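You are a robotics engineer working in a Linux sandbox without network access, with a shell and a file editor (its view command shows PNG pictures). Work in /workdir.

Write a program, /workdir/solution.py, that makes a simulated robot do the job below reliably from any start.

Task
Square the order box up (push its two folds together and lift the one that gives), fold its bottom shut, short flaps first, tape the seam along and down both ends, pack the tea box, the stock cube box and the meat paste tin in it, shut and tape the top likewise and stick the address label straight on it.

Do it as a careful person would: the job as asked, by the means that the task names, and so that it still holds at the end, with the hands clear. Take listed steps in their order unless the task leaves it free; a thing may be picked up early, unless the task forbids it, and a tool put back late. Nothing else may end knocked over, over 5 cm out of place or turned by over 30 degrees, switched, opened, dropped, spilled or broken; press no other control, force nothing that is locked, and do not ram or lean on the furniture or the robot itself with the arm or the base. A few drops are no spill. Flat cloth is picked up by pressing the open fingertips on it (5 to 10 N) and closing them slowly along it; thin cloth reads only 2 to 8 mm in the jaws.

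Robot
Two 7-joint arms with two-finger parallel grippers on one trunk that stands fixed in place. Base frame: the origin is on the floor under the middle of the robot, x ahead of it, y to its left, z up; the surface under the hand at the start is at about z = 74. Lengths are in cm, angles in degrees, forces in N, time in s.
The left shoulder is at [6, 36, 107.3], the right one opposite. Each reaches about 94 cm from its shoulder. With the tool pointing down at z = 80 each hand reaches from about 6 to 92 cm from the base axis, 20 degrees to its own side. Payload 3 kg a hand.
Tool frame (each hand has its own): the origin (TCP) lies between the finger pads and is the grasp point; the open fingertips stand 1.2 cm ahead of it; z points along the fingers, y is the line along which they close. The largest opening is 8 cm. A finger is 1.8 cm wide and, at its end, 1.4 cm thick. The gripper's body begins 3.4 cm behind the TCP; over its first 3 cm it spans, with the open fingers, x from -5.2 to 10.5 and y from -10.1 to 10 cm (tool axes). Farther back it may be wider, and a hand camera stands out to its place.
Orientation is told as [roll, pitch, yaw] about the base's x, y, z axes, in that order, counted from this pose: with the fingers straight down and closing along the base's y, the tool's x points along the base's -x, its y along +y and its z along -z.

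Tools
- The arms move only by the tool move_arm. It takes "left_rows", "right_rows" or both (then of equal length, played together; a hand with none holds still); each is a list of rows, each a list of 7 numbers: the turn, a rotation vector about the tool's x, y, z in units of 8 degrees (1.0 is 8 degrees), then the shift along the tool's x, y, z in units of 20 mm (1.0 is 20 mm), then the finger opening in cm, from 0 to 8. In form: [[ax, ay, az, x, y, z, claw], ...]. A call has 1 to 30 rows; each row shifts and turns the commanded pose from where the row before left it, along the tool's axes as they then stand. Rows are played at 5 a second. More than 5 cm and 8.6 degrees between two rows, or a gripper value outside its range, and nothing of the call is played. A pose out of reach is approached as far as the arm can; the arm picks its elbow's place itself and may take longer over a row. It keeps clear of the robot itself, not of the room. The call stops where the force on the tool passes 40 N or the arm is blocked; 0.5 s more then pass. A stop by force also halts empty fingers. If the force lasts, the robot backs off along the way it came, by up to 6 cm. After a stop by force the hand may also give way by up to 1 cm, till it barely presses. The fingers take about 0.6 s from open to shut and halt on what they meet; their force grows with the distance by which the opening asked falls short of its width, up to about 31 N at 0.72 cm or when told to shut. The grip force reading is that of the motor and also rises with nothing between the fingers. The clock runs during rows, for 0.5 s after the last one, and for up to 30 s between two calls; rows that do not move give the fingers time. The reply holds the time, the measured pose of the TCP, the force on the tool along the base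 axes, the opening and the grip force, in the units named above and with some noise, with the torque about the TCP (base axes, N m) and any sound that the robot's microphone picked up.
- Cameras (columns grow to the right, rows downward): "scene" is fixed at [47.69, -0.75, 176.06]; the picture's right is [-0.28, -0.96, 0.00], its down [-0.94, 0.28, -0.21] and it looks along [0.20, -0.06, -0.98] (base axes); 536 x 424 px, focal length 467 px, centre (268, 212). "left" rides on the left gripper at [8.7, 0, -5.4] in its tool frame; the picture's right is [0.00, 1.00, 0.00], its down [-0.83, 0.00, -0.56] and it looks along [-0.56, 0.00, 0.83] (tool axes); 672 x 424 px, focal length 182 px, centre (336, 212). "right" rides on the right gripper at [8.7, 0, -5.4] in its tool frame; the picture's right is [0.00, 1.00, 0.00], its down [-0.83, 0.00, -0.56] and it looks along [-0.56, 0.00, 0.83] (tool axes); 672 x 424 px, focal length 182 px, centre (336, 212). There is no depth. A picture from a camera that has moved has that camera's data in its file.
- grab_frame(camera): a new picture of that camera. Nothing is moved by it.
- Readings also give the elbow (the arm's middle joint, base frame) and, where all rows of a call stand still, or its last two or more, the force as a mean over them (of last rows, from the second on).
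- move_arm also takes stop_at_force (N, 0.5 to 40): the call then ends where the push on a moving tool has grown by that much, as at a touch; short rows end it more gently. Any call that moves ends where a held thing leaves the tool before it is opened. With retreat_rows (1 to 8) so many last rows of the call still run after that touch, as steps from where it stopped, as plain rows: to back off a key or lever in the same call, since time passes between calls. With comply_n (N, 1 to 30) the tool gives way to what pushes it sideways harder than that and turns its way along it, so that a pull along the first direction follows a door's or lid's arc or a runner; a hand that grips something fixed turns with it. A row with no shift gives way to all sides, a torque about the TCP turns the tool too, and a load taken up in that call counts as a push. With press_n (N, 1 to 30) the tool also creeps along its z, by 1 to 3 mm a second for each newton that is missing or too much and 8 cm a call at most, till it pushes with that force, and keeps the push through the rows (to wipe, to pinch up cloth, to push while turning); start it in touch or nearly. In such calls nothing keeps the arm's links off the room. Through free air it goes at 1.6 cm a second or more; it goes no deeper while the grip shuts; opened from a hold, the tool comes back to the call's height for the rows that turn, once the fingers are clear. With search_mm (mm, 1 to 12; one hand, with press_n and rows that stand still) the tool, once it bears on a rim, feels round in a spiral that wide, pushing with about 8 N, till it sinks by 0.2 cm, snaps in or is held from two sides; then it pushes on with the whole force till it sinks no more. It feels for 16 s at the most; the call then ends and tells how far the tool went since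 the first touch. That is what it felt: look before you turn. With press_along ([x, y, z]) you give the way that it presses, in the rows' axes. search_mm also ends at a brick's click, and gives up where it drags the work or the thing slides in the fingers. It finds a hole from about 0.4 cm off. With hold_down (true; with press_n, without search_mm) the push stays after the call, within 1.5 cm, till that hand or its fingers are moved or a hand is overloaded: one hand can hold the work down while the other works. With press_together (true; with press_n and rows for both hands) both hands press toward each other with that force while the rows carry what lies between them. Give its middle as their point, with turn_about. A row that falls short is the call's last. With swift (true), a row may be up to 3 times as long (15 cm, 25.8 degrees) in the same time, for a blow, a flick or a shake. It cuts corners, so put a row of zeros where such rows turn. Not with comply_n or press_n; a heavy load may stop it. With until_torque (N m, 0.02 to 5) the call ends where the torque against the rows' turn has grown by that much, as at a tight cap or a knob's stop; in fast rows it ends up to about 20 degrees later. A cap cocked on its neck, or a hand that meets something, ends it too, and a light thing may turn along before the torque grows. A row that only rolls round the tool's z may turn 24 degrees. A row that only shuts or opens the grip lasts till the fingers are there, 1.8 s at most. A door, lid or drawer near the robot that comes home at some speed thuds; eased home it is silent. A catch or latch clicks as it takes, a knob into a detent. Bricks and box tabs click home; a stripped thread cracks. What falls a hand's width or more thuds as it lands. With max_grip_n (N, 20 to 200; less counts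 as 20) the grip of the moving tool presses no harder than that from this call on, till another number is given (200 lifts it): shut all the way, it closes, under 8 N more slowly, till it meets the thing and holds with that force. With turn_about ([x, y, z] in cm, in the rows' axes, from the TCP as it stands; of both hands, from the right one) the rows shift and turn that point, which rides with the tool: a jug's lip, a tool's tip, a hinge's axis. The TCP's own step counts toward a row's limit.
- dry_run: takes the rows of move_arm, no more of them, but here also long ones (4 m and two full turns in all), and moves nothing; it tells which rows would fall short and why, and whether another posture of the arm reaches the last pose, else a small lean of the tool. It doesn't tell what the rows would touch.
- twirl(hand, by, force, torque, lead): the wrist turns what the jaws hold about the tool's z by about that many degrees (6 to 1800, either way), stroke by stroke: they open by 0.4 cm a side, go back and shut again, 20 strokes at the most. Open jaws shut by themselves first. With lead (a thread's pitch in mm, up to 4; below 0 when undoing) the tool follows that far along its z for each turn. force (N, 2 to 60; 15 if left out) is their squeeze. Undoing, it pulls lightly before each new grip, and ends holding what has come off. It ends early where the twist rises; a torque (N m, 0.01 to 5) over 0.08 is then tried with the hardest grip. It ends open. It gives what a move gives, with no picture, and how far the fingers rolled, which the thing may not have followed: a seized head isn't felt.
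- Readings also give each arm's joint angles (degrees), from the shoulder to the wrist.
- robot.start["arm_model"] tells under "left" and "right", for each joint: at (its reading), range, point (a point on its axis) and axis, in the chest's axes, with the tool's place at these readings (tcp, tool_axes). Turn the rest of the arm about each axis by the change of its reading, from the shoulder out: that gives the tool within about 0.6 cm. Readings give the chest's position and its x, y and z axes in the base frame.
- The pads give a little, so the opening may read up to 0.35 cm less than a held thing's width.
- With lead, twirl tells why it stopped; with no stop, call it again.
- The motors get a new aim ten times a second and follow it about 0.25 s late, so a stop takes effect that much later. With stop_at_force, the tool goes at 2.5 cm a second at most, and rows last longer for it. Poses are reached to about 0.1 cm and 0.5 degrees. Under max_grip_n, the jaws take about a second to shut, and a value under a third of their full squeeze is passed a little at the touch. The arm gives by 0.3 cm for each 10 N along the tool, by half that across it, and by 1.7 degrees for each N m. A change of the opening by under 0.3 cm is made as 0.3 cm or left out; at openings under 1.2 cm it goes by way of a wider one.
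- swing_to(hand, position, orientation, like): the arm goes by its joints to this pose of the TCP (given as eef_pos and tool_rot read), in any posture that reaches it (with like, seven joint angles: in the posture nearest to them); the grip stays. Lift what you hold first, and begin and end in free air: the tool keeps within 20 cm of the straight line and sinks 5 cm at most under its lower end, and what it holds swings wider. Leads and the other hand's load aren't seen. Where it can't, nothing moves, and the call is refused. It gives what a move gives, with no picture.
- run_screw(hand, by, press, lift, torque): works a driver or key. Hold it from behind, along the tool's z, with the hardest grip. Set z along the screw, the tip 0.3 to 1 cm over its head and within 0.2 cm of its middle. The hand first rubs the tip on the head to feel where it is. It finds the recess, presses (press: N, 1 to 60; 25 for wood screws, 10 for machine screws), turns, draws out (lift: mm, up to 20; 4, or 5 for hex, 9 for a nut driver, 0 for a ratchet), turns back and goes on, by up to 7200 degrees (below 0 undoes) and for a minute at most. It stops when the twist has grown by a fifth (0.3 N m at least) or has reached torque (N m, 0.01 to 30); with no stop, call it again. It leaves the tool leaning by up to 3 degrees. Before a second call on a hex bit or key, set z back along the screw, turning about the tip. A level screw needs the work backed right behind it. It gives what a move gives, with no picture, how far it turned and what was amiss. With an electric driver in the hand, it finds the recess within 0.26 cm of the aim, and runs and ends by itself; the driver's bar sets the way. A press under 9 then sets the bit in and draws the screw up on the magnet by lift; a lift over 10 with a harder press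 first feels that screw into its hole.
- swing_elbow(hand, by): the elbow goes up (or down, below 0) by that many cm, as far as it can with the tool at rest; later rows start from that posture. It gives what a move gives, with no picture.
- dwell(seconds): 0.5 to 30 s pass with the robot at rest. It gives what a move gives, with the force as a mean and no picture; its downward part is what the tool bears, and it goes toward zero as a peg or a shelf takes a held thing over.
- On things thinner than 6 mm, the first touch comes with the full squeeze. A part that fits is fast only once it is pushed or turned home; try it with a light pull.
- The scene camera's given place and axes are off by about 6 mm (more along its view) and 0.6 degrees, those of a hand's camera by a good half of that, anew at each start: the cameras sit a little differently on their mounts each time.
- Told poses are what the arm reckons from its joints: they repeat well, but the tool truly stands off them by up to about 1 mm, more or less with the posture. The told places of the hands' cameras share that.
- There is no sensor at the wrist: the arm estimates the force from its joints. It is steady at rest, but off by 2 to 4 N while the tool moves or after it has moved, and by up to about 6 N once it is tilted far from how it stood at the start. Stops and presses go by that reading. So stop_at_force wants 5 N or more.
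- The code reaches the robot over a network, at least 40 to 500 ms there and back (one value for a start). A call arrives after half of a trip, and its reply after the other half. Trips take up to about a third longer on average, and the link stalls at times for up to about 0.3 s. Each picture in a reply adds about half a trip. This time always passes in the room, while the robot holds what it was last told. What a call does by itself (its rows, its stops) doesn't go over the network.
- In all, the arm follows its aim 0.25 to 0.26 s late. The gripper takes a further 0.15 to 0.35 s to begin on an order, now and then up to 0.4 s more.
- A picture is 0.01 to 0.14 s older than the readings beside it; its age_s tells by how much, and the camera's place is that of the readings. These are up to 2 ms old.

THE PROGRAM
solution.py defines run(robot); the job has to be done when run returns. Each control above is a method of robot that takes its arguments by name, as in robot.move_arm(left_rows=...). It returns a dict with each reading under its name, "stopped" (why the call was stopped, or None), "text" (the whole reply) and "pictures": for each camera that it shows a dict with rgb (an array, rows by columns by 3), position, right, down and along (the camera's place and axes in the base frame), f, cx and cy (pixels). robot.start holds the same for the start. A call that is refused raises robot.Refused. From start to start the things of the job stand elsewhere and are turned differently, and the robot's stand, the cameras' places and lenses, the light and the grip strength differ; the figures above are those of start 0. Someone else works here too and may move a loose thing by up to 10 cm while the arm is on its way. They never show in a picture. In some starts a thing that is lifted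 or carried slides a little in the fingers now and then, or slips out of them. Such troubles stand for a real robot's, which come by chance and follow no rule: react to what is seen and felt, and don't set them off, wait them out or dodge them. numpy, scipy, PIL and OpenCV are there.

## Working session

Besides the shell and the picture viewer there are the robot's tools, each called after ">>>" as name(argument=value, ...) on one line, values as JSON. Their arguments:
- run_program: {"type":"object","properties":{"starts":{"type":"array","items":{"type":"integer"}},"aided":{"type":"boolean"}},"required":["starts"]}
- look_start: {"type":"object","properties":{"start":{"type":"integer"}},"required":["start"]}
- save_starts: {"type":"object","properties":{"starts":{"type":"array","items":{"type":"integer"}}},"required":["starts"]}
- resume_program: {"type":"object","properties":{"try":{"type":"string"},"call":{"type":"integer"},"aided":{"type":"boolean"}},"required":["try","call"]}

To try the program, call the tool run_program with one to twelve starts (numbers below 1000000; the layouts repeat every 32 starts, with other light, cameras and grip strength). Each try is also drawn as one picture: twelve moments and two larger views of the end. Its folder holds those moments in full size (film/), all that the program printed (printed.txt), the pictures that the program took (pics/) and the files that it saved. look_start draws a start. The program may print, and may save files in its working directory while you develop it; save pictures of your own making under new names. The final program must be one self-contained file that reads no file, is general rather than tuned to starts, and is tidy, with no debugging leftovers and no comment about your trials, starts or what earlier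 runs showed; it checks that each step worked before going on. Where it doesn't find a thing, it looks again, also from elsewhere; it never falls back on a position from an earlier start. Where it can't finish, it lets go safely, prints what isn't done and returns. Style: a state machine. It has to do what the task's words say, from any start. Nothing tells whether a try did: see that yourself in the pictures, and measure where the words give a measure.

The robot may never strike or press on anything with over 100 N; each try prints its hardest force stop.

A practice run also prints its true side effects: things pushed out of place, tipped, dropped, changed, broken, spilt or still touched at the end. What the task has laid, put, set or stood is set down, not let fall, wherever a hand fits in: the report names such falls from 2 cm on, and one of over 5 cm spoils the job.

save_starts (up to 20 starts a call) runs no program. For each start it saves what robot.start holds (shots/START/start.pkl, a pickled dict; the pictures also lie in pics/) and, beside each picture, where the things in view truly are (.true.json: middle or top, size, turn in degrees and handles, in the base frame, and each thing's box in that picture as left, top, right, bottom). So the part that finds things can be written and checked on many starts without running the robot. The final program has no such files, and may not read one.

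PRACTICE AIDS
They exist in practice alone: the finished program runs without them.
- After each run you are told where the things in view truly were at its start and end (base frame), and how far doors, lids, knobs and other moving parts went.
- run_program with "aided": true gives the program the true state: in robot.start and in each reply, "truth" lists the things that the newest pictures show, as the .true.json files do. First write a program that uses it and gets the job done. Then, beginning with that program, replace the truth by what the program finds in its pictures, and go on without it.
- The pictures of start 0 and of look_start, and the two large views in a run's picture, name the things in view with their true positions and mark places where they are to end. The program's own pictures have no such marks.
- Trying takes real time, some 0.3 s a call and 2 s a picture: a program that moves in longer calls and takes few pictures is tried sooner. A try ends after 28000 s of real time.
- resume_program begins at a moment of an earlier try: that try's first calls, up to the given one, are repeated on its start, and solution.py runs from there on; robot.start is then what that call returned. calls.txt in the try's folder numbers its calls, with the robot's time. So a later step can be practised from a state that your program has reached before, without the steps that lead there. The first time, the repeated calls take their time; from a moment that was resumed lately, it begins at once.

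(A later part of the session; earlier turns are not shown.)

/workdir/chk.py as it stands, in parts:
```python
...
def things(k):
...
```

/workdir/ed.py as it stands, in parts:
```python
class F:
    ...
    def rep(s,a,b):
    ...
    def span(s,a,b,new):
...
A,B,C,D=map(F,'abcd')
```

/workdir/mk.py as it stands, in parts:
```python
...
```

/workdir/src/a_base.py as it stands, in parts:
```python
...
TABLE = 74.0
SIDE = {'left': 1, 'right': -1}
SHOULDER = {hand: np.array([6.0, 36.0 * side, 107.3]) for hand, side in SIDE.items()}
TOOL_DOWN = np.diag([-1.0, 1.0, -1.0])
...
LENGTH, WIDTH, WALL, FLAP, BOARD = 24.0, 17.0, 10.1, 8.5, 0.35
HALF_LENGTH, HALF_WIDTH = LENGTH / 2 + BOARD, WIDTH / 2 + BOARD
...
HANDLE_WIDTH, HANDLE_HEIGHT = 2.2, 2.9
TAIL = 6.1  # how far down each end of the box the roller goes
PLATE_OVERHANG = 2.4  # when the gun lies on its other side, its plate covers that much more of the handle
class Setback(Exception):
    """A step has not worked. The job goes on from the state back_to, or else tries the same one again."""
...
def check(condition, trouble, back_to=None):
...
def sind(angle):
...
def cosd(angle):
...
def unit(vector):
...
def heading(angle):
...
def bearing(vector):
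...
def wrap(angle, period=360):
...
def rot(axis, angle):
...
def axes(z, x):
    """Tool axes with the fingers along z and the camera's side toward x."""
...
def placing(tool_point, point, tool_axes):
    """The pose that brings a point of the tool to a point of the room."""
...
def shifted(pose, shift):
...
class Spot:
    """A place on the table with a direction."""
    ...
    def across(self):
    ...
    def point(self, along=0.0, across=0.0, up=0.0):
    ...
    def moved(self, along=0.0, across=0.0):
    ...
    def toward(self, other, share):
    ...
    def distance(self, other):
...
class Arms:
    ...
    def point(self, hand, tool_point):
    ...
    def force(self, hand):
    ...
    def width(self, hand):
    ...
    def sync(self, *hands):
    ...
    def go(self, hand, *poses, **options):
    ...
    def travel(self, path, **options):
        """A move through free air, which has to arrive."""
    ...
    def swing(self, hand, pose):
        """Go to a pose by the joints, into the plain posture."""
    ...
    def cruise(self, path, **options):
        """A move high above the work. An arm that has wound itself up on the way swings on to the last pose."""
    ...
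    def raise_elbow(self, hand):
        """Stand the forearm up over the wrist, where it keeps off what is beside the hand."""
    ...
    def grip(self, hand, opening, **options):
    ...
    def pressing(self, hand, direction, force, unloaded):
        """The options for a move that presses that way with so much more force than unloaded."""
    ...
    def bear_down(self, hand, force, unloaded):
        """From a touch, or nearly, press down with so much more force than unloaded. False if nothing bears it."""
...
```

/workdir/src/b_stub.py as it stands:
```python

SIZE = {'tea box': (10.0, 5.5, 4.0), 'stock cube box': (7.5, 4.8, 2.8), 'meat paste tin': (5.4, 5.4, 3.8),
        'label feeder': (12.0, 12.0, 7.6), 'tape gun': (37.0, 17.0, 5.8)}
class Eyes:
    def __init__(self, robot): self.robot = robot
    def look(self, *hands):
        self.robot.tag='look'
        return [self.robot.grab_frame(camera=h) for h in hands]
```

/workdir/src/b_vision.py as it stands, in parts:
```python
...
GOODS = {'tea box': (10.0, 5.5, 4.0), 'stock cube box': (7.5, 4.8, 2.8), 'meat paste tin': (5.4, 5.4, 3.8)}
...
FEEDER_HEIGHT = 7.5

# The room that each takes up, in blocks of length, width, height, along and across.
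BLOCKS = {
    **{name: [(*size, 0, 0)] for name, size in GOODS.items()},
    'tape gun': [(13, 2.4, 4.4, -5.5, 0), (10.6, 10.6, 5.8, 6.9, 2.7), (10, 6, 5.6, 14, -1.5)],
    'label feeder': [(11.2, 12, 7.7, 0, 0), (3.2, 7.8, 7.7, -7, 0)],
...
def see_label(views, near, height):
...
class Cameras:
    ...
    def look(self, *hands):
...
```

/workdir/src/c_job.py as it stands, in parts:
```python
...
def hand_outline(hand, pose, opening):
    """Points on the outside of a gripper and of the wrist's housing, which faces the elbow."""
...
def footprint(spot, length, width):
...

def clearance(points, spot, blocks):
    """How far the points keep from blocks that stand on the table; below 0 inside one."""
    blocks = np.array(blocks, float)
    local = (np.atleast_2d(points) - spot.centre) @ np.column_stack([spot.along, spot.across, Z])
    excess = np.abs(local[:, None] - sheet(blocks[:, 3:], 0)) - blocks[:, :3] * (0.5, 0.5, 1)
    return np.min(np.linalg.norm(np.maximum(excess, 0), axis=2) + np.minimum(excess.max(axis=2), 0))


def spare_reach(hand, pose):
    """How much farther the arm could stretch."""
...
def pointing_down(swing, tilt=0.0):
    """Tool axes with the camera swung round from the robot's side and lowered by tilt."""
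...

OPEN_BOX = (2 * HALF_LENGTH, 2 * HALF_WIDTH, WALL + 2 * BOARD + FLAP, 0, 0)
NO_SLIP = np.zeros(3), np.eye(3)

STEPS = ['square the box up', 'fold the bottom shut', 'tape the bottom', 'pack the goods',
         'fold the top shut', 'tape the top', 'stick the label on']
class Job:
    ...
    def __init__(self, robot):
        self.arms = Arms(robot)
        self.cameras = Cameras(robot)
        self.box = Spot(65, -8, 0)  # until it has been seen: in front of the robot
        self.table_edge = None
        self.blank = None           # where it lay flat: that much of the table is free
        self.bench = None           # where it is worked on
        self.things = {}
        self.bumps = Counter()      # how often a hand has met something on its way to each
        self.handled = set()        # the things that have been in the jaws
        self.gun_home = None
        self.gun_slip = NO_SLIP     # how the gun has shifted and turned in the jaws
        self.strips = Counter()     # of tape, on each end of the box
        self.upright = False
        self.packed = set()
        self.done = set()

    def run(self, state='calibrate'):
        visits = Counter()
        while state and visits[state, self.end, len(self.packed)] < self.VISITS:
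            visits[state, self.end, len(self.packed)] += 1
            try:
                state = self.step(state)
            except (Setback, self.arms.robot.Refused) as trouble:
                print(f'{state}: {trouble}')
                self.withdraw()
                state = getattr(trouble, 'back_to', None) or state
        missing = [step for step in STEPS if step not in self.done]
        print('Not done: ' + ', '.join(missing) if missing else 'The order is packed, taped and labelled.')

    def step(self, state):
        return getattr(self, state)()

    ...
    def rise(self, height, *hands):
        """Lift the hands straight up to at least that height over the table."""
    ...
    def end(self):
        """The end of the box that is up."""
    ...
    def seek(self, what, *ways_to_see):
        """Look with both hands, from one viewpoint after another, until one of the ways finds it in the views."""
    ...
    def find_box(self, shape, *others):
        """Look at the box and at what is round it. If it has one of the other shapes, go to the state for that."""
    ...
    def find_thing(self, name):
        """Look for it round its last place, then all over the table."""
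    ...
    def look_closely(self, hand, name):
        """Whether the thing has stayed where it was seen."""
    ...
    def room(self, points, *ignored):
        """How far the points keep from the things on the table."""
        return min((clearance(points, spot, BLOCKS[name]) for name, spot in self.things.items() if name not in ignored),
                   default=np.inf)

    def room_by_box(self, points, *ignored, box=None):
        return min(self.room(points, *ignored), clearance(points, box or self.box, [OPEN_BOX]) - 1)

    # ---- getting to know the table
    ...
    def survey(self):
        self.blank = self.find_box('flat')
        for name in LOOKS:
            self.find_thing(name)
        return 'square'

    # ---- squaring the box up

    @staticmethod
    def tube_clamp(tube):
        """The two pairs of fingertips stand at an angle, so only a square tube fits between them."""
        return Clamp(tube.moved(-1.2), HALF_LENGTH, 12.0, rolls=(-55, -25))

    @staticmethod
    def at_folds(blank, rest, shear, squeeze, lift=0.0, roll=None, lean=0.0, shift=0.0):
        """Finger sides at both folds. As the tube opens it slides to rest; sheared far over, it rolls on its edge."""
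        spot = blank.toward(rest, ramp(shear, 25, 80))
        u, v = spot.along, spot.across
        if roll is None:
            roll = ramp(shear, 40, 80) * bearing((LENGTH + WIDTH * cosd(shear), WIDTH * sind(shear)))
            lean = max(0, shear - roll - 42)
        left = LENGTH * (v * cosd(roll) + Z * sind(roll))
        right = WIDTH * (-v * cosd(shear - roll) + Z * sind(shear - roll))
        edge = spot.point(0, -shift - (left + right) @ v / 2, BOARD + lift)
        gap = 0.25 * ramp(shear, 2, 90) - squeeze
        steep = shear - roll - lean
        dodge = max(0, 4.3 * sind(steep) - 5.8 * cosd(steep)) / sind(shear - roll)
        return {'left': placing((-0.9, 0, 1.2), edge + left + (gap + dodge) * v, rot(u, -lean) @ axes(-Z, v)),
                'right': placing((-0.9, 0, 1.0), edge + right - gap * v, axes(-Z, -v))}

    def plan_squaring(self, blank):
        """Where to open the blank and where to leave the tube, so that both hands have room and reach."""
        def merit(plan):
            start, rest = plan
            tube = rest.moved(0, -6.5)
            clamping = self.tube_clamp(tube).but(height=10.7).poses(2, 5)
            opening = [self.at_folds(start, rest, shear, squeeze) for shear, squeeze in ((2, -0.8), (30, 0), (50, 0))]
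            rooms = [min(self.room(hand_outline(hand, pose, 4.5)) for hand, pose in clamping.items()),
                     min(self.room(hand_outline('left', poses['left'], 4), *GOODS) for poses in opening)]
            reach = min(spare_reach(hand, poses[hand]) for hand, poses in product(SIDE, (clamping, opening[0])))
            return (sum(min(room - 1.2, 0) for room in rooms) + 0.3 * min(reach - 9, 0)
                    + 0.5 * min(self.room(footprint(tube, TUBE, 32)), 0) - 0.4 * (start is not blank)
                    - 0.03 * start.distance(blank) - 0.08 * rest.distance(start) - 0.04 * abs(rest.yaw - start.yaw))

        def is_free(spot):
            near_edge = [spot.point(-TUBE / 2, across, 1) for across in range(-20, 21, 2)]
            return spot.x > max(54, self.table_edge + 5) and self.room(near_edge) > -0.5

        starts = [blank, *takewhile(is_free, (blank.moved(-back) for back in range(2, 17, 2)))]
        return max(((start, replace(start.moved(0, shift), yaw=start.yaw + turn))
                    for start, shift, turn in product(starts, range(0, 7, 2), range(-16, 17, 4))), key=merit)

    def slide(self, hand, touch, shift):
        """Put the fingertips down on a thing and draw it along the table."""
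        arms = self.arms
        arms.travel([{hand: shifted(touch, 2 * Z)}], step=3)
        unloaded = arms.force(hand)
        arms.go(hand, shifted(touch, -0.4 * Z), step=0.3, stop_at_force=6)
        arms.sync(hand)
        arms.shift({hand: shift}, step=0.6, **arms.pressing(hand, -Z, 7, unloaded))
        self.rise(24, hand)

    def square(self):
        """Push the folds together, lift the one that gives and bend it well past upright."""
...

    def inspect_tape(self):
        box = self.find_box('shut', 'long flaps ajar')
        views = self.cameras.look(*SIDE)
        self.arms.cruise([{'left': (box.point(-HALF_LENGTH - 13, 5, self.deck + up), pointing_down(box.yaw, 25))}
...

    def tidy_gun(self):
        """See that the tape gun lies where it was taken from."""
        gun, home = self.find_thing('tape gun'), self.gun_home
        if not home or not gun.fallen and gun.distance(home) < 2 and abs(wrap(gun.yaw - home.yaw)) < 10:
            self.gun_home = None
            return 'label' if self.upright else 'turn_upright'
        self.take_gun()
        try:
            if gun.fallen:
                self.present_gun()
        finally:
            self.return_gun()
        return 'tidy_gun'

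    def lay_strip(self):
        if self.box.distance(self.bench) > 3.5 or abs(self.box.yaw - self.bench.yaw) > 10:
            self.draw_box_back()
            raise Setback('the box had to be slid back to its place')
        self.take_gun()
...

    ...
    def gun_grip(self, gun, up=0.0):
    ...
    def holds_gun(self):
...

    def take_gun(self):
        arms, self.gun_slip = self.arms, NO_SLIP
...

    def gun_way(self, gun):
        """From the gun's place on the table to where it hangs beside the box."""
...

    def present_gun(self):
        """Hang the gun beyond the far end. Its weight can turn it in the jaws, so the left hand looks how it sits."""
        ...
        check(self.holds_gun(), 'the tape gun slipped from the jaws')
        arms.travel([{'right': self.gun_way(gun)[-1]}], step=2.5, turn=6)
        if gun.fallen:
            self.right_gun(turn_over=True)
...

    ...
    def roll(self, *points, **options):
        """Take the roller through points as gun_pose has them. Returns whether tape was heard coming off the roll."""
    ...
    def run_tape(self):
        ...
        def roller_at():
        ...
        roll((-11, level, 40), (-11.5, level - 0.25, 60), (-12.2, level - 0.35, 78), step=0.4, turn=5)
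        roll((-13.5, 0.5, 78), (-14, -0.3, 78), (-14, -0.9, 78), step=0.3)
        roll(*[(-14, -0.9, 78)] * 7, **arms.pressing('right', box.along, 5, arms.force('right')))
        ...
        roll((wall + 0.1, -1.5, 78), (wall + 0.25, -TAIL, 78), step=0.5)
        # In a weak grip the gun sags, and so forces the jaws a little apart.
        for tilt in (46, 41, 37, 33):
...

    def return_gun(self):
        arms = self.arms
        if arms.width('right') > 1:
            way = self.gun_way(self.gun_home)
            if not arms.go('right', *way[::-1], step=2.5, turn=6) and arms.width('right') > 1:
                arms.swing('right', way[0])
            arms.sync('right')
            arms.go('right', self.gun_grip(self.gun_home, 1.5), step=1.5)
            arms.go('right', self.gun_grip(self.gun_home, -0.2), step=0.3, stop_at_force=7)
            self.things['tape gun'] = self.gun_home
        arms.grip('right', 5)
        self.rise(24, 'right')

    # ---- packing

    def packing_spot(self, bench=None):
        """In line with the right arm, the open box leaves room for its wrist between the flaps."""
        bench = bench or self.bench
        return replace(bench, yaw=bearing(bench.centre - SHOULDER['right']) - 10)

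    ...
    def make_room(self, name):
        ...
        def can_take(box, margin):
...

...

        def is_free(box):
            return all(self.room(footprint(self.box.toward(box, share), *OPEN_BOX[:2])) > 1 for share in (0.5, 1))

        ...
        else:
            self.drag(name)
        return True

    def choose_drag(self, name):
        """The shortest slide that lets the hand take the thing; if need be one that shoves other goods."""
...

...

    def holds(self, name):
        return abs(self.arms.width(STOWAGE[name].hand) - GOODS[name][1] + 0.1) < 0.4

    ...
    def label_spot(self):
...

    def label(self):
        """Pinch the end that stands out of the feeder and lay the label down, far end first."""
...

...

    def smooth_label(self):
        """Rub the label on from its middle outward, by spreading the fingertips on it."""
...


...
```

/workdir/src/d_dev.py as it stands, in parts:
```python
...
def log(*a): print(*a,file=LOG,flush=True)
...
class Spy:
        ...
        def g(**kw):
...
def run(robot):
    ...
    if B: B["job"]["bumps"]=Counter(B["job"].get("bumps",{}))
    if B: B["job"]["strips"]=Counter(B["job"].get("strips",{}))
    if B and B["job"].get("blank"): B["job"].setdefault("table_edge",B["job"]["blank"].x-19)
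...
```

```bash
cd /workdir; cp src/c_job.py v/c_job_091.py; cp src/b_vision.py v/b_vision_091.py; cp src/a_base.py v/a_base_091.py; cat ed.py
python - <<'E'
from ed import *
# --- blocks
B.rep("""# The room that each takes up, in blocks of length, width, height, along and across.
BLOCKS = {""","""# The room that each takes up, in blocks of length, width, height, along and across; the main one first.
BLOCKS = {""")
B.rep("[(13, 2.4, 4.4, -5.5, 0), (10.6, 10.6, 5.8, 6.9, 2.7), (10, 6, 5.6, 14, -1.5)]","[(10.6, 10.6, 5.6, 6.9, 2.7), (13, 2.4, 4.4, -5.5, 0), (10, 6, 5.6, 14, -1.5)]")
C.rep('''def clearance(points, spot, blocks):''','''def blocks_of(name, spot):
    return np.array(BLOCKS[name]) * (1, 1, 1, 1, -1 if spot.fallen else 1)


def clearance(points, spot, blocks):''')
C.rep("""OPEN_BOX = (2 * HALF_LENGTH, 2 * HALF_WIDTH, WALL + 2 * BOARD + FLAP, 0, 0)
""","")
C.rep("""        return min((clearance(points, spot, BLOCKS[name]) for name, spot in self.things.items() if name not in ignored),
                   default=np.inf)
""","""        return min((clearance(points, spot, blocks_of(name, spot)) for name, spot in self.things.items()
                    if name not in ignored), default=np.inf)
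""")
C.rep("""        return min(self.room(points, *ignored), clearance(points, box or self.box, [OPEN_BOX]) - 1)
""","""        block = (2 * HALF_LENGTH, 2 * HALF_WIDTH, self.deck + FLAP + 0.2, 0, 0)
        return min(self.room(points, *ignored), clearance(points, box or self.box, [block]) - 1)
""")
C.rep("footprint(self.box.toward(box, share), *OPEN_BOX[:2])","footprint(self.box.toward(box, share), 2 * HALF_LENGTH, 2 * HALF_WIDTH)")
# --- slide force
C.rep("def slide(self, hand, touch, shift):","def slide(self, hand, touch, shift, force=7):")
C.rep("**arms.pressing(hand, -Z, 7, unloaded))","**arms.pressing(hand, -Z, force, unloaded))")
# --- drag
C.span("    def choose_drag(self, name):","    def holds(self, name):",'''    def choose_drag(self, name, can_take):
        """The shortest slide that lets the hand take the thing; if need be one that shoves goods."""
        spot = self.things[name]
        corners = np.vstack([footprint(spot.moved(*block[3:]), *block[:2]) for block in blocks_of(name, spot)])
        least, most = min(0, self.table_edge + 6 - corners[:, 0].mean()), max(0, 88 - corners[:, 0].max())
        shifts = sorted((np.array([dx, dy, 0.0]) for dx, dy in product(range(-20, 21, 2), repeat=2) if least <= dx <= most),
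                        key=np.linalg.norm)
        for (shoved, margin), shift in product(product(((), GOODS), (1.5, 0.7)), shifts[1:]):
            if can_take(replace(spot, x=spot.x + shift[0], y=spot.y + shift[1]), margin, shoved):
                rooms = [self.room_by_box(corners + share * shift, name, *shoved) for share in np.linspace(0, 1, 6)]
                if min(rooms) > min(rooms[0], 1) - 0.1:
                    return shift
        raise Setback(f'there is no room to take the {name}')

    def drag(self, name, can_take):
        """Slide a thing, with the fingertips on its top, to where the hand can take it."""
        arms, spot, shift = self.arms, self.things[name], self.choose_drag(name, can_take)
        length, width, height, *middle = blocks_of(name, spot)[0]
        top = spot.point(*middle, height) + unit(shift) * 1.2 + spot.along * (unit(shift) @ spot.along) * (length - width) / 2
        hand = 'left' if top[1] > self.box.y + 4 else 'right'
        ahead = bearing(top - SHOULDER[hand])

        def room(pose):
            return min(3, *(min(spare_reach(hand, at), self.room_by_box(hand_outline(hand, at, 1), name))
                            for at in (pose, shifted(pose, shift / 2), shifted(pose, shift))))

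        pose = max((placing((0.9, 0, 1.2), top, rot(heading(ahead + 90), -lean) @ pointing_down(ahead - SIDE[hand] * turn))
                    for lean, turn in product((10, 14), range(-90, 91, 15))), key=room)
        check(room(pose) > -0.5, f'there is no room to slide the {name}')
        above = shifted(pose, (self.deck + 11) * Z - 3 * heading(ahead))
        arms.travel([{hand: shifted(above, -5 * heading(ahead))}, {hand: above}], claw=1)
        arms.raise_elbow(hand)
        self.handled.add(name)
        self.slide(hand, pose, shift, 7 if name in GOODS else 14)
        self.things[name] = replace(spot, x=spot.x + shift[0], y=spot.y + shift[1])

''')
C.rep("            self.drag(name)\n","            self.drag(name, partial(self.grips, name))\n")
C.rep("        self.rise(24, hand)\n\n    def square","        self.rise(self.deck + 13, hand)\n\n    def square")
# --- gun
C.rep("""    def inspect_tape(self):
        box =""","""    def inspect_tape(self):
        self.find_thing('tape gun')
        box =""")
C.span("    def tidy_gun(self):","    def lay_strip(self):",'''    def tidy_gun(self):
        """See that the tape gun lies where it was taken from. The job does not wait long for that."""
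        onward = 'take_label' if self.upright else 'turn_upright'
        if self.visits[self.stage('tidy_gun')] == self.VISITS:
            return onward
        gun, home = self.find_thing('tape gun'), self.gun_home
        if not home or not gun.fallen and gun.distance(home) < 2 and abs(wrap(gun.yaw - home.yaw)) < 10:
            self.gun_home = None
            return onward
        self.take_gun()
        try:
            if gun.fallen:
                self.present_gun()
        finally:
            self.return_gun()
        return 'tidy_gun'

''')
C.rep("""        self.done = set()

    def run(self, state='calibrate'):
        visits = Counter()
        while state and visits[state, self.end, len(self.packed)] < self.VISITS:
            visits[state, self.end, len(self.packed)] += 1
""","""        self.done = set()
        self.visits = Counter()

    def run(self, state='calibrate'):
        while state and self.visits[self.stage(state)] < self.VISITS:
            self.visits[self.stage(state)] += 1
""")
C.rep("""        missing = [step for step in STEPS if step not in self.done]
""","""        missing = [step for step in STEPS if step not in self.done] + ['put the tape gun back'] * bool(self.gun_home)
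""")
C.rep("""    def step(self, state):
""","""    def stage(self, state):
        return state, self.end, len(self.packed)

    def step(self, state):
""")
C.span("    def take_gun(self):","    def present_gun(self):",'''    def can_take_gun(self, gun, margin=-0.5, ignored=()):
        pose = gun.point(-PLATE_OVERHANG * gun.fallen, 0, HANDLE_HEIGHT), pointing_down(gun.yaw)
        return (spare_reach('right', pose) > 1.5 + margin
                and self.room_by_box(hand_outline('right', pose, 5), 'tape gun', *ignored) > margin)

    def take_gun(self):
        """Take the gun from wherever it lies and bring it over its own place."""
        arms, gun, self.gun_slip = self.arms, self.things['tape gun'], NO_SLIP
        if not self.can_take_gun(gun):
            self.gun_home = self.gun_home or gun
            self.drag('tape gun', self.can_take_gun)
            raise Setback('the tape gun had to be slid to where the hand can take it')
        clear = 18 if gun.y < self.box.y - 28 else self.deck + 12
        if gun.y > self.box.y - 12:
            arms.cruise([{'left': (np.array([42, 58, TABLE + 40]), TOOL_DOWN)}])
        for up, back in ((clear + 4, 6), (12, 2)):
            above = gun.point(-back, 0, HANDLE_HEIGHT + up)
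            arms.travel([{'right': (above, pointing_down(gun.yaw * share))} for share in ((0.5, 1) if up > 12 else (1,))],
                        claw=8)
            self.look_closely('right', 'tape gun')
            gun = self.things['tape gun']
        if gun.fallen:
            self.gun_slip = -PLATE_OVERHANG * X, np.eye(3)
        arms.travel([{'right': self.gun_grip(gun, 6)}], claw=5, stop_at_force=15)
        check(arms.go('right', self.gun_grip(gun), step=0.5, stop_at_force=10), 'the hand came down on the tape gun')
        arms.grip('right', 0, max_grip_n=200)
        check(self.holds_gun(), 'the jaws missed the tape gun')
        self.handled.add('tape gun')
        self.gun_home = self.gun_home or gun
        arms.go('right', *[self.gun_grip(gun.toward(self.gun_home, share), clear) for share in (0, 0.5, 1)], step=2.5)

    def beside_box(self):
        """Where the gun hangs on its way between its place and the box."""
        return self.box.point(4, -28, 29), axes(self.box.across, Z)

''')
C.rep("""        arms.travel([{'right': self.gun_way(gun)[-1]}], step=2.5, turn=6)
""","""        arms.travel([{'right': self.beside_box()}], step=2.5, turn=6)
""")
C.span("    def return_gun(self):","    # ---- packing",'''    def return_gun(self):
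        """Lay the gun in its place, for as long as it stays in the jaws."""
        arms, home = self.arms, self.gun_home

        def held():
            return arms.width('right') > 1

        if held() and not arms.go('right', self.beside_box(), self.gun_grip(home, 18), step=2.5, turn=6) and held():
            arms.swing('right', self.gun_grip(home, 18))
        if held():
            arms.sync('right')
            arms.go('right', self.gun_grip(home, 1.5), step=1.5)
        if held():
            arms.go('right', self.gun_grip(home, -0.2), step=0.3, stop_at_force=7)
            self.things['tape gun'] = home
        arms.grip('right', 5)
        self.rise(24, 'right')

''')
# --- near corner
C.span("        roll((-13.5, 0.5, 78), (-14, -0.3, 78)","        # In a weak grip the gun sags",'''        # No tape comes off while the roller is caught on the edge. Then it has to go round it more widely.
        for out in (-14.6, -15.6, -16.6):
            roll((-13.5, 0.6, 78), (out, 0.2, 78), (out, -0.9, 78), step=0.3)
            roll(*[(out, -0.9, 78)] * round(-6 * (out + 12.8)), **arms.pressing('right', box.along, 5, arms.force('right')))
            arms.sync('right')
            wall = min(roller_at()[0], -11.5)
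            if roll((wall + 0.1, -1.5, 78), (wall + 0.25, -TAIL, 78), step=0.5):
                break
''')
# --- label
C.span("    def label(self):","    def smooth_label(self):",'''    @staticmethod
    def at_label(spot, along, up, pitch, ahead):
        """The jaws lie across the spot's line, and the point that far ahead of the TCP is at the place given."""
        return placing((0, 0, ahead), spot.point(along, 0, up), axes(spot.along * cosd(pitch) - Z * sind(pitch), spot.across))

    def see_label_in_feeder(self, views):
        return see_label(views, self.things['label feeder'].moved(-3), FEEDER_HEIGHT)

    def take_label(self):
        """Lift the end that stands out of the feeder with one finger, pinch it and peel the label off."""
        arms = self.arms
        self.find_box('shut')
        label = self.seek('label', self.see_label_in_feeder)
        arms.travel([{'left': self.at_label(label, -3.8, 13, 50, 9)}], claw=5)
        label = see_label(self.cameras.look('left'), label, FEEDER_HEIGHT)
        check(label, 'the label is not where it was')
        pose = partial(self.at_label, label)
        check(arms.go('left', pose(-3.8, 7.8, 50, 5), pose(-3.8, 7.8, 50, 1.2), step=0.5, stop_at_force=8),
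              'the hand met something at the feeder')
        arms.go('left', pose(-3.1, 8.2, 50, 1.2), pose(-3.1, 9.3, 50, 1.2), step=0.3)
        arms.go('left', pose(-1.9, 7.65, 50, 3.3), step=0.2, claw=2.5)
        arms.grip('left', 0, max_grip_n=200)
        check(arms.go('left', pose(-1.9, 11, 50, 3.3), step=0.4) and arms.go('left', pose(-6, self.deck + 11, 50, 3.3), step=1),
              'the label slipped from the jaws', back_to='smooth_label')
        return 'lay_label'

    def lay_label(self):
        """Lay it down far end first. A right fingertip holds that end while the left finger is drawn off the glue."""
        arms, deck, flap = self.arms, self.deck, self.label_spot()
        pose = partial(self.at_label, flap)

        def holding(across, up):
            return placing((-0.9, -4.7, 1.2), flap.point(4.6, across - 1.5, deck + up), axes(flap.across - Z, Z))

        arms.grip('left', 0, max_grip_n=200)
        arms.travel([{'right': holding(-14, 12)}], claw=8)
        arms.travel([{'left': pose(6.6, deck + 4, 45, 10.9)}], step=3)
        arms.go('left', pose(6.6, deck + 2, 45, 10.9), pose(6.6, deck + 0.8, 45, 10.9), pose(2.2, deck + 1.6, 50, 7.1),
                pose(-1.6, deck + 0.15, 60, 3.3), step=0.4)
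        arms.go('right', holding(-5, 2), holding(0, 1.5), step=2)
        unloaded = arms.force('right')
        arms.go('right', holding(0, -0.1), step=0.4)
        arms.bear_down('right', 10, unloaded)
        arms.grip('left', 2.5)
        arms.go('left', pose(-1.6, deck + 0.15, 60, 7.5), step=0.4)
        arms.go('left', pose(-1.6, deck + 2, 60, 16))
        arms.go('right', holding(0, 1.5), holding(-14, 12), step=2.5)
        return 'smooth_label'

    def find_label_on_box(self):
        """If it is neither there nor in the feeder, it still sticks to the finger."""
        self.find_box('shut')
        views = self.cameras.look(*SIDE)
        label = see_label(views, self.label_spot(), self.deck)
        if not label:
            raise Setback('the label is not on the box', 'take_label' if self.see_label_in_feeder(views) else 'lay_label')
        return label

''')
D.rep("""    if B: B["job"]["strips"]""","""    if B: B["job"]["visits"]=Counter(B["job"].get("visits",{})); B['state']={'label':'take_label'}.get(B['state'],B['state'])
    if B: B["job"]["strips"]""")
E
python - <<'E'
from rv import *
flap=Spot(62,-4,0); print(placing((-0.9,-4.7,1.2),flap.point(4.6,-1.5,10.64),axes(flap.across-Z,Z)))
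E
grep -n "gun_way\|OPEN_BOX" src/*.py; python mk.py -r 091_start78 427 --see --go -j
```

```text
class F:
    def __init__(s,n): s.p='/workdir/src/'+{'a':'a_base','b':'b_vision','c':'c_job','d':'d_dev'}[n]+'.py'; s.s=open(s.p).read()
    def rep(s,a,b):
        assert s.s.count(a)==1,(s.s.count(a),a); s.s=s.s.replace(a,b); open(s.p,'w').write(s.s)
    def span(s,a,b,new):
        assert s.s.count(a)==1,(s.s.count(a),a); i=s.s.index(a); j=s.s.index(b,i); s.s=s.s[:i]+new+s.s[j:]; open(s.p,'w').write(s.s)
A,B,C,D=map(F,'abcd')
(array([71.3       , -5.71213203, 86.12492424]), array([[ 4.32978028e-17,  1.00000000e+00,  4.32978028e-17],
       [ 7.07106781e-01, -6.12323400e-17,  7.07106781e-01],
       [ 7.07106781e-01,  6.16297582e-33, -7.07106781e-01]]))
/workdir/runs/091_start78 427
```

>>> resume_program(try="091_start78", call=427, aided=true)

```text
start 78: the program ran to its end; ended at 897 s after 69 calls; force stops 0; side effects: none; picture: runs/092_start78/film.png
truly, at the start (base frame, cm): order box middle [66.2, 13.1, 74.2], turned -92.0 degrees; tea box middle [66.2, 33.4, 76.0], turned -123.0 degrees; order box inside top [61.7, 13.2, 82.8], turned -92.0 degrees; stock cube box middle [80.0, -21.9, 75.4], turned 24.0 degrees; meat paste tin middle [68.7, -22.9, 75.9], turned -109.0 degrees; address label middle [78.6, 35.0, 81.5], turned -98.0 degrees; order box back wall middle [65.7, -3.9, 75.2], turned to 178.0 degrees (shut 90.0, open 0.0); order box back top flap middle [75.1, -4.2, 75.2], turned to 0.0 degrees (shut 90.0, open 0.0); order box right bottom flap middle [56.6, -7.2, 74.5], turned to -0.0 degrees (shut 90.0, open 0.0); order box back bottom flap middle [56.3, -3.7, 75.2], turned to 0.0 degrees (shut 90.0, open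 0.0); order box front top flap middle [75.6, 12.8, 74.2], turned to 0.0 degrees (shut 90.0, open 0.0); order box front bottom flap middle [56.8, 13.3, 74.2], turned to 0.0 degrees (shut 90.0, open 0.0); order box left wall middle [66.3, 16.6, 74.9], turned to 2.0 degrees (shut 90.0, open 0.0); order box left top flap middle [75.3, 16.3, 74.9], turned to 0.0 degrees (shut 90.0, open 0.0); order box left bottom flap middle [57.3, 16.8, 74.9], turned to 0.0 degrees (shut 90.0, open 0.0)
truly, at the end (base frame, cm): order box middle [60.4, -16.7, 79.2], turned 168.0 degrees; address label middle [63.6, -4.2, 84.5], turned -103.0 degrees; order box front top flap middle [61.3, -12.5, 84.3], turned to 90.1 degrees (shut 90.0, open 0.0); order box right top flap middle [54.4, -6.4, 83.9], turned to 90.0 degrees (shut 90.0, open 0.0); order box back top flap middle [62.8, -3.9, 84.3], turned to 90.2 degrees (shut 90.0, open 0.0); order box right wall middle [50.2, -5.6, 79.2], turned to 88.8 degrees (shut 90.0, open 0.0); order box back wall middle [63.8, 0.3, 79.2], turned to 91.2 degrees (shut 90.0, open 0.0)
truly, parts that move: order box back wall turns from 90 (shut) to 0 (open) degrees: 178 at the start, 47.6 to 178 on the way, 91.2 at the end; order box back top flap turns from 90 (shut) to 0 (open) degrees: 0 at the start, -0.3 to 90.3 on the way, 90.2 at the end; order box right bottom flap turns from 90 (shut) to 0 (open) degrees: -0 at the start, -0 to 162.3 on the way, 89.7 at the end; order box back bottom flap turns from 90 (shut) to 0 (open) degrees: 0 at the start, 0 to 90.4 on the way, 90 at the end; order box front top flap turns from 90 (shut) to 0 (open) degrees: 0 at the start, -1.2 to 90.3 on the way, 90.1 at the end; order box front bottom flap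 turns from 90 (shut) to 0 (open) degrees: 0 at the start, 0 to 90.4 on the way, 90 at the end; order box left wall turns from 90 (shut) to 0 (open) degrees: 2 at the start, 2 to 132.4 on the way, 88.8 at the end; order box left top flap turns from 90 (shut) to 0 (open) degrees: 0 at the start, 0 to 172 on the way, 98.8 at the end
The order is packed, taped and labelled.
```

```bash
cd /workdir; awk '/== lay_label/,0' runs/092_start78/log.txt | sed -E 's/(w[0-9.]+( g[0-9]+)?)\[[^]]*\]/\1/g' | cut -c1-150 | head -22; python mk.py -r 091_start81 292 --see --go -j
```

```text
== lay_label call 442 t814
443 t816 l[70.3,36.2,24.2] F[1,1,-1] w0.03 g24 q[-38,19,32,128,-44,-3,-65]  
444 t819 r[68.5,-21.6,24.1] F[2,2,-3] w8.00 q[-22,21,29,114,50,44,72]  
445 t823 l[61.9,-3.8,22.4] F[2,2,-2] w0.03 g24 q[80,32,-50,121,-30,-5,-28]  
446 t828 l[59.8,-3.3,13.7] F[2,0,0] w0.03 g24 q[55,31,-21,119,-26,5,-38]  
447 t831 r[71.6,-8.0,13.5] F[1,1,-3] w8.00 q[-6,41,29,102,49,28,74]  
448 t832 r[71.7,-8.0,12.0] F[1,1,0] w7.98 q[-6,43,29,101,50,27,73]  
449 t833 r[71.7,-7.9,12.0] F[0,2,2] w8.00 q[-6,43,29,101,50,27,73]  
450 t834 r[71.7,-7.9,11.9] F[0,1,4] w8.00 q[-6,43,29,101,50,27,73]  
451 t835 r[71.7,-7.9,11.9] F[0,1,6] w8.00 q[-6,43,29,101,50,27,74]  
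452 t836 l[59.8,-3.4,13.7] F[1,1,0] w2.54 q[55,31,-21,119,-26,6,-38]  
453 t839 l[57.8,-2.9,17.3] F[1,-1,0] w2.54 q[57,24,-22,123,-28,8,-38]  
454 t840 l[53.6,-1.8,26.5] F[0,1,-1] w2.54 q[61,7,-23,130,-32,19,-36]  
455 t843 r[68.5,-21.5,24.0] F[1,3,-3] w8.00 q[-20,20,27,114,51,44,71]  
== smooth_label call 455 t843
456 t846 l[49.0,13.8,39.1] F[1,0,-1] w8.00 q[53,-24,-21,138,-24,50,45] r[49.1,-30.4,39.1] F[3,2,-1] w8.00 q[-15,-35,22,147,15,47,-4]  
   things tape[0.98,0.99]err[-0.0,-0.0,0.1] label[0.98,0.64]err[-0.1,0.5,-88.7]
   BOX p5 shut -> shut[61.9,-8.1,-12.8] [0.89,0.78] err[0.1,0.2,-0.7] bbf90 btf90 fbf90 ftf90 lbf90 ltf99 lw89 rbf90 rtf90 ([60.1, -16.7, 79.2], 168.0
   LABEL p7 [63.2,-4.1,-12.5] [0.98,1.0] err[-0.2,0.1,0.5] ([63.3, -4.2, 84.5], -103.0, 0)
461 t852 l[63.5,-3.1,13.4] F[1,1,0] w8.00 q[47,40,-16,92,13,50,-76]  
462 t854 l[63.5,-3.0,13.4] F[1,1,0] w0.38 q[47,40,-16,92,13,50,-76]  
463 t856 l[63.5,-3.1,11.8] F[-1,2,6] w0.37 q[47,41,-15,92,13,49,-76]  
/workdir/runs/091_start81 292
```

>>> resume_program(try="091_start81", call=292, aided=true)

```text
start 81: the program ran to its end; ended at 776 s after 146 calls; force stops 0; side effects: none; picture: runs/093_start81/film.png
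truly, at the start (base frame, cm): tea box middle [59.7, 13.9, 76.0], turned -125.0 degrees; order box inside top [57.4, -13.4, 82.8], turned -94.0 degrees; stock cube box middle [63.9, -46.6, 75.4], turned 10.0 degrees; meat paste tin middle [81.0, -43.0, 75.9], turned 9.0 degrees; address label middle [78.4, 15.5, 81.5], turned -109.0 degrees; order box back bottom flap middle [51.4, -30.0, 75.2], turned to 0.0 degrees (shut 90.0, open 0.0); order box right bottom flap middle [51.6, -33.5, 74.5], turned to -0.0 degrees (shut 90.0, open 0.0); order box back wall middle [60.8, -30.6, 75.2], turned to 178.0 degrees (shut 90.0, open 0.0); order box right wall middle [60.5, -34.1, 74.5], turned to 2.0 degrees (shut 90.0, open 0.0); order box left bottom flap middle [53.2, -9.6, 74.9], turned to 0.0 degrees (shut 90.0, open 0.0); order box front bottom flap middle [52.5, -13.0, 74.2], turned to 0.0 degrees (shut 90.0, open 0.0); order box back top flap middle [70.1, -31.2, 75.2], turned to 0.0 degrees (shut 90.0, open 0.0); order box right top flap middle [69.5, -34.7, 74.5], turned to -0.0 degrees (shut 90.0, open 0.0); order box left wall middle [62.1, -10.2, 74.9], turned to 2.0 degrees (shut 90.0, open 0.0); order box left top flap middle [71.1, -10.8, 74.9], turned to 0.0 degrees (shut 90.0, open 0.0); order box front top flap middle [71.3, -14.3, 74.2], turned to 0.0 degrees (shut 90.0, open 0.0)
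truly, at the end (base frame, cm): order box middle [60.7, -18.5, 79.2], turned 165.0 degrees; address label middle [64.5, -5.8, 84.5], turned -105.0 degrees; order box right top flap middle [55.0, -7.8, 83.9], turned to 90.0 degrees (shut 90.0, open 0.0); order box front top flap middle [61.8, -14.3, 84.3], turned to 90.2 degrees (shut 90.0, open 0.0); order box back top flap middle [63.4, -5.7, 84.3], turned to 90.2 degrees (shut 90.0, open 0.0); order box right wall middle [50.8, -6.9, 79.2], turned to 87.7 degrees (shut 90.0, open 0.0); order box back wall middle [64.5, -1.5, 79.2], turned to 92.3 degrees (shut 90.0, open 0.0); order box left top flap middle [70.2, -12.1, 83.8], turned to 92.0 degrees (shut 90.0, open 0.0)
truly, parts that move: order box back bottom flap turns from 90 (shut) to 0 (open) degrees: 0 at the start, 0 to 90.3 on the way, 90 at the end; order box right bottom flap turns from 90 (shut) to 0 (open) degrees: -0 at the start, -0 to 159.3 on the way, 89.7 at the end; order box back wall turns from 90 (shut) to 0 (open) degrees: 178 at the start, 47.5 to 178 on the way, 92.3 at the end; order box right wall turns from 90 (shut) to 0 (open) degrees: 2 at the start, 2 to 132.5 on the way, 87.7 at the end; order box left bottom flap turns from 90 (shut) to 0 (open) degrees: 0 at the start, 0 to 164.3 on the way, 89.7 at the end; order box front bottom flap turns from 90 (shut) to 0 (open) degrees: 0 at the start, -0.2 to 90.4 on the way, 90 at the end; order box back top flap turns from 90 (shut) to 0 (open) degrees: 0 at the start, 0 to 90.3 on the way, 90.2 at the end; order box right top flap turns from 90 (shut) to 0 (open) degrees: -0 at the start, -0 to 156.7 on the way, 90 at the end
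The order is packed, taped and labelled.
```

```bash
cd /workdir; ls runs | tail -3; awk '/^33[0-9] /{p=1} p' runs/093_start81/log.txt | sed -E 's/ q\[[^]]*\]//g; s/(w[0-9.]+( g[0-9]+)?)\[[^]]*\]/\1/g' | cut -c1-150 | sed -n '6,34p'
```

```text
091_start92
092_start78
093_start81
335 t612 l[66.0,-2.5,11.8] F[0,1,13] w5.97  
336 t613 l[66.0,-2.5,11.8] F[0,1,17] w5.97  
337 t614 l[66.0,-2.6,11.8] F[0,0,19] w5.97  
338 t619 r[50.3,-7.0,29.5] F[4,3,8] w2.20 g21 L[0,1,20]  heard: rip, rip, rip, rip
339 t623 r[34.3,-3.2,18.2] F[2,5,3] w2.20 g21 L[0,1,20]  heard: rip
340 t626 r[32.0,-2.5,16.7] F[2,5,0] w2.20 g21 L[1,0,21]  
341 t629 r[32.2,-2.6,16.7] F[-3,5,0] w2.20 g21 L[1,0,20]  heard: rip
342 t631 r[32.3,-2.7,11.3] F[-7,6,0] w2.23 g21 L[0,1,19]  heard: rip, snap, rip
343 t634 r[38.2,-4.2,19.1] F[0,5,-2] w2.25 g21 L[1,1,19]  heard: rip
344 t635 r[39.4,-4.4,19.9] F[1,5,-2] w2.25 g21 L[1,1,20]  heard: snap
345 t637 r[34.6,-3.3,19.8] F[3,4,0] w2.25 g21 L[1,2,19]  
346 t641 r[37.7,-28.7,28.5] F[1,4,-2] w2.20 g22 L[1,1,19]  
347 t647 r[61.4,-62.6,22.8] F[-2,3,-3] w2.20 g21 L[2,0,19]  
348 t649 r[61.9,-67.6,21.4] F[-1,1,-4] w2.20 g20 L[2,1,19]  
349 t652 r[61.9,-67.5,4.5] F[-1,0,0] w2.20 g21 L[0,1,19]  
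350 t654 r[61.9,-67.5,2.9] F[-1,0,-1] w2.20 g21 L[1,0,3] TOUCH 
351 t655 r[61.9,-67.5,2.9] F[-2,1,1] w5.00 L[1,0,2]  
352 t657 r[61.9,-67.4,24.0] F[1,1,2] w5.00 L[0,1,1]  
353 t659 l[66.0,-2.6,22.6] F[1,2,0] w5.97  
== inspect_tape call 353 t659
354 t662 l[49.0,12.1,39.0] F[0,-1,0] w7.97 r[49.0,-31.9,39.1] F[-1,0,0] w8.00  
   THING p7 tape gun [62.5,-67.7,16.9] [0.48,0.98][0.52,0.31] err[0.0,-0.4,-0.1] ([65.1, -64.8, 76.9], 17.0, 0)
357 t664 l[49.0,12.1,39.0] F[1,1,0] w7.97 r[49.1,-31.8,38.9] F[-1,0,2] w8.00  
   things tape[0.55,0.98]err[0.1,-0.4,-0.1] label[0.94,0.74]err[-0.2,0.4,-89.7]
   BOX p9 shut -> shut[62.1,-9.9,-13.7] [0.91,0.86][0.81,0.87] err[0.2,0.1,-0.9] bbf90 btf90 fbf90 ftf90 lbf90 ltf92 lw88 rbf90 rtf90 ([60.3, -18.6, 7
362 t668 l[38.6,1.0,20.6] F[0,0,1] w7.97  
364 t669 l[38.7,1.0,27.7] F[1,1,2] w7.97  
   TAPE p11 True
== tidy_gun call 364 t669
```

```bash
cd /workdir; python - <<'E'
from ed import *
C.rep("(-14.6, -15.6, -16.6)","(-14.8, -15.8, -16.8)")
E
python mk.py -r 091_start64 401 --see --go -j --stop take_label
```

```text
/workdir/runs/091_start64 401
```

>>> resume_program(try="091_start64", call=401, aided=true)

```text
start 64: the program ran to its end; ended at 867 s after 65 calls; force stops 1, the hardest at 40 N; side effects: none; picture: runs/094_start64/film.png
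truly, at the start (base frame, cm): order box middle [66.7, -2.2, 74.2], turned -97.0 degrees; tea box middle [49.4, 14.6, 76.0], turned -91.0 degrees; order box inside top [62.3, -1.6, 82.8], turned -97.0 degrees; stock cube box middle [72.5, -39.1, 75.4], turned 44.0 degrees; meat paste tin middle [61.5, -39.4, 75.9], turned 167.0 degrees; address label middle [55.6, 28.2, 81.5], turned -74.0 degrees; label feeder middle [58.1, 28.9, 77.7], turned -74.0 degrees; order box left bottom flap middle [58.2, 2.5, 74.9], turned to 0.0 degrees (shut 90.0, open 0.0); order box front bottom flap middle [57.4, -1.0, 74.2], turned to 0.0 degrees (shut 90.0, open 0.0); order box left wall middle [67.1, 1.3, 74.9], turned to 2.0 degrees (shut 90.0, open 0.0); order box right bottom flap middle [55.1, -21.3, 74.5], turned to -0.0 degrees (shut 90.0, open 0.0); order box back wall middle [64.5, -19.0, 75.2], turned to 178.0 degrees (shut 90.0, open 0.0); red tape gun middle [70.7, -56.0, 76.9], turned 13.0 degrees; order box back bottom flap middle [55.2, -17.8, 75.2], turned to 0.0 degrees (shut 90.0, open 0.0); order box back top flap middle [73.8, -20.2, 75.2], turned to 0.0 degrees (shut 90.0, open 0.0); order box left top flap middle [76.0, 0.2, 74.9], turned to 0.0 degrees (shut 90.0, open 0.0)
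truly, at the end (base frame, cm): order box middle [55.6, -16.5, 79.2], turned 156.0 degrees; address label middle [55.6, 28.2, 81.5], turned -74.0 degrees; order box front top flap middle [57.3, -12.5, 84.3], turned to 90.2 degrees (shut 90.0, open 0.0); order box right top flap middle [51.7, -5.1, 83.8], turned to 91.4 degrees (shut 90.0, open 0.0); order box back top flap middle [60.3, -4.3, 84.3], turned to 90.3 degrees (shut 90.0, open 0.0); order box right wall middle [47.6, -3.5, 79.2], turned to 87.7 degrees (shut 90.0, open 0.0); order box left top flap middle [65.9, -11.7, 83.7], turned to 92.3 degrees (shut 90.0, open 0.0); order box back wall middle [62.0, -0.3, 79.2], turned to 92.3 degrees (shut 90.0, open 0.0); label feeder middle [58.1, 28.9, 77.7], turned -74.0 degrees
truly, parts that move: order box left bottom flap turns from 90 (shut) to 0 (open) degrees: 0 at the start, 0 to 161.4 on the way, 89.7 at the end; order box front bottom flap turns from 90 (shut) to 0 (open) degrees: 0 at the start, -0.1 to 90.5 on the way, 90 at the end; order box left wall turns from 90 (shut) to 0 (open) degrees: 2 at the start, 2 to 132.6 on the way, 87.7 at the end; order box right bottom flap turns from 90 (shut) to 0 (open) degrees: -0 at the start, -0 to 163 on the way, 89.7 at the end; order box back wall turns from 90 (shut) to 0 (open) degrees: 178 at the start, 47.4 to 178 on the way, 92.3 at the end; order box back bottom flap turns from 90 (shut) to 0 (open) degrees: 0 at the start, 0 to 90.4 on the way, 90 at the end; order box back top flap turns from 90 (shut) to 0 (open) degrees: 0 at the start, -0.1 to 90.3 on the way, 90.3 at the end; order box left top flap turns from 90 (shut) to 0 (open) degrees: 0 at the start, 0 to 160.4 on the way, 92.3 at the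 end
tidy_gun: the tape gun had to be slid to where the hand can take it
```

```bash
cd /workdir; cat > lg.sh <<'E'
#!/bin/bash
# lg.sh run [awk-start-regex] [n] [width]
awk "/${2:-^}/{p=1} p" runs/$1/log.txt | sed -E 's/ q\[[^]]*\]//g; s/(w[0-9.]+( g[0-9]+)?)\[[^]]*\]/\1/g; s/; the commanded pose is now the measured one//; s/\(the readings are from after the stop\)//; s/ [a-z]{2,3}[0-9]+//g' | cut -c1-${4:-170} | head -${3:-40}
E
chmod +x lg.sh; ./lg.sh 094_start64 "THING p6" 50
```

```text
   THING p6 tape gun [73.3,-21.9,20.0,1.0] [0.11,0.62][0.28,0.96] err[0.1,0.1,-1.0] ([76.9, -22.5, 76.7], 21.0, 176)
414 t739 r[78.4,-24.0,28.5] F[0,-3,1] w0.93  
415 swing right [9, 30, 1, 86, 0, 54, 15]
416 t743 r[81.5,-23.3,8.9] F[-1,-4,-1] w0.93  
417 t745 r[81.5,-23.4,7.3] F[0,-4,1] w0.93 TOUCH 
418 t749 r[81.6,-33.0,7.2] F[-1,1,12] w1.01  
419 t750 r[81.4,-33.3,22.8] F[0,-2,0] w0.93  
SETBACK the tape gun had to be slid to where the hand can take it
420 t751 l[48.9,13.9,39.1] F[0,-1,1] w7.96  
421 t753 r[81.4,-33.3,22.8] F[-1,-2,1] w2.44  
422 t754 l[48.9,13.9,39.1] F[1,0,0] w7.96 r[81.4,-33.3,25.7] F[-2,-4,2] w2.44  
== tidy_gun call 422 t754
423 t757 l[49.1,14.0,39.0] F[0,-1,-1] w7.96 r[49.2,-30.0,39.0] F[-1,-3,0] w7.96  
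   THING p8 tape gun [72.9,-30.3,15.5,1.0] [0.44,0.5][0.7,0.98] err[0.1,0.2,-0.5] ([76.5, -31.3, 76.7], 16.0, 176)
426 t760 r[67.0,-32.0,29.6] F[0,-2,1] w7.96  
   THING p10 tape gun [72.9,-30.3,16.4,1.0] [0.93] err[0.1,0.2,0.4] ([76.5, -31.3, 76.7], 16.0, 176)
428 t762 r[71.0,-30.9,14.9] F[-2,-2,4] w7.96  
   THING p11 tape gun [72.9,-30.3,16.5,1.0] [0.89] err[0.1,0.2,0.5] ([76.5, -31.3, 76.7], 16.0, 176)
430 t766 r[70.6,-31.0,8.9] F[-2,-5,1] w4.96  
431 t769 r[70.6,-31.0,2.9] F[-1,-3,2] w4.96  
432 t771 r[70.6,-30.9,3.0] F[0,-3,1] w2.20 g35  
433 t776 r[65.6,-58.4,25.5] F[0,-3,-2] w2.20 g34  
434 t782 r[59.7,-36.3,29.1] F[2,-6,-6] w2.20 g35  
435 t787 l[70.4,26.5,24.7] F[1,0,-2] w0.91  
436 t789 r[59.7,-36.3,39.6] F[-1,-7,-5] w2.20 g35  
437 t793 r[66.8,10.4,36.2] F[2,-7,-3] w2.20 g35  
438 t794 r[66.7,10.4,36.0] F[1,-7,-3] w2.20 g35  
439 t796 l[68.9,19.8,24.6] F[0,0,-3] w0.91  
440 t798 l[67.5,14.1,24.6] F[0,4,-5] w0.91  
441 t804 l[72.0,32.6,36.0] F[-1,-2,1] w0.91  
442 t808 l[66.6,10.4,49.5] F[1,0,-2] w6.03  
443 t812 l[66.6,10.3,43.5] F[0,-2,0] w6.03  
444 t814 l[66.6,10.3,43.5] F[2,-3,-1] w2.20 g35  
445 t815 r[66.7,10.4,36.0] F[1,-6,1] w6.00  
446 t817 r[63.4,-3.3,36.0] F[0,-7,-1] w6.00  
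447 t824 l[66.6,10.4,43.5] F[1,-2,-1] w2.20 g35  
448 t826 l[66.6,10.3,43.5] F[2,-2,0] w2.20 g35  
449 t829 r[66.8,10.4,33.6] F[0,-9,-1] w6.00  
450 t831 r[66.7,10.4,33.6] F[-1,-8,-2] w2.20 g35  
451 t833 l[66.6,10.3,43.5] F[1,-2,0] w6.00  
452 t836 l[69.9,23.9,47.2] F[0,-4,0] w6.00  
453 t839 l[72.0,32.8,35.9] F[1,-3,0] w6.00  
454 t842 r[81.4,-12.7,39.5] F[1,-6,-4] w2.20 g35  
455 t844 r[81.6,-12.7,25.9] F[0,-6,-5] w2.20 g36  
456 t847 l[57.3,-2.8,39.7] F[0,1,-2] w6.00  
   SLIP p12 ('[0.0,0.0,-0.5]', np.float64(4.3)) [0.8] true [0.2,0.0,-0.5] 3.8
458 t854 r[65.7,-52.3,22.7] F[0,-3,-4] w2.20 g35  
459 t856 r[67.8,-58.0,20.5] F[-1,-2,-2] w2.20 g34  
460 t859 r[67.9,-57.9,3.9] F[0,-2,-5] w2.20 g36  
461 t861 r[68.0,-58.0,2.4] F[0,-2,-2] w2.20 g35  
```

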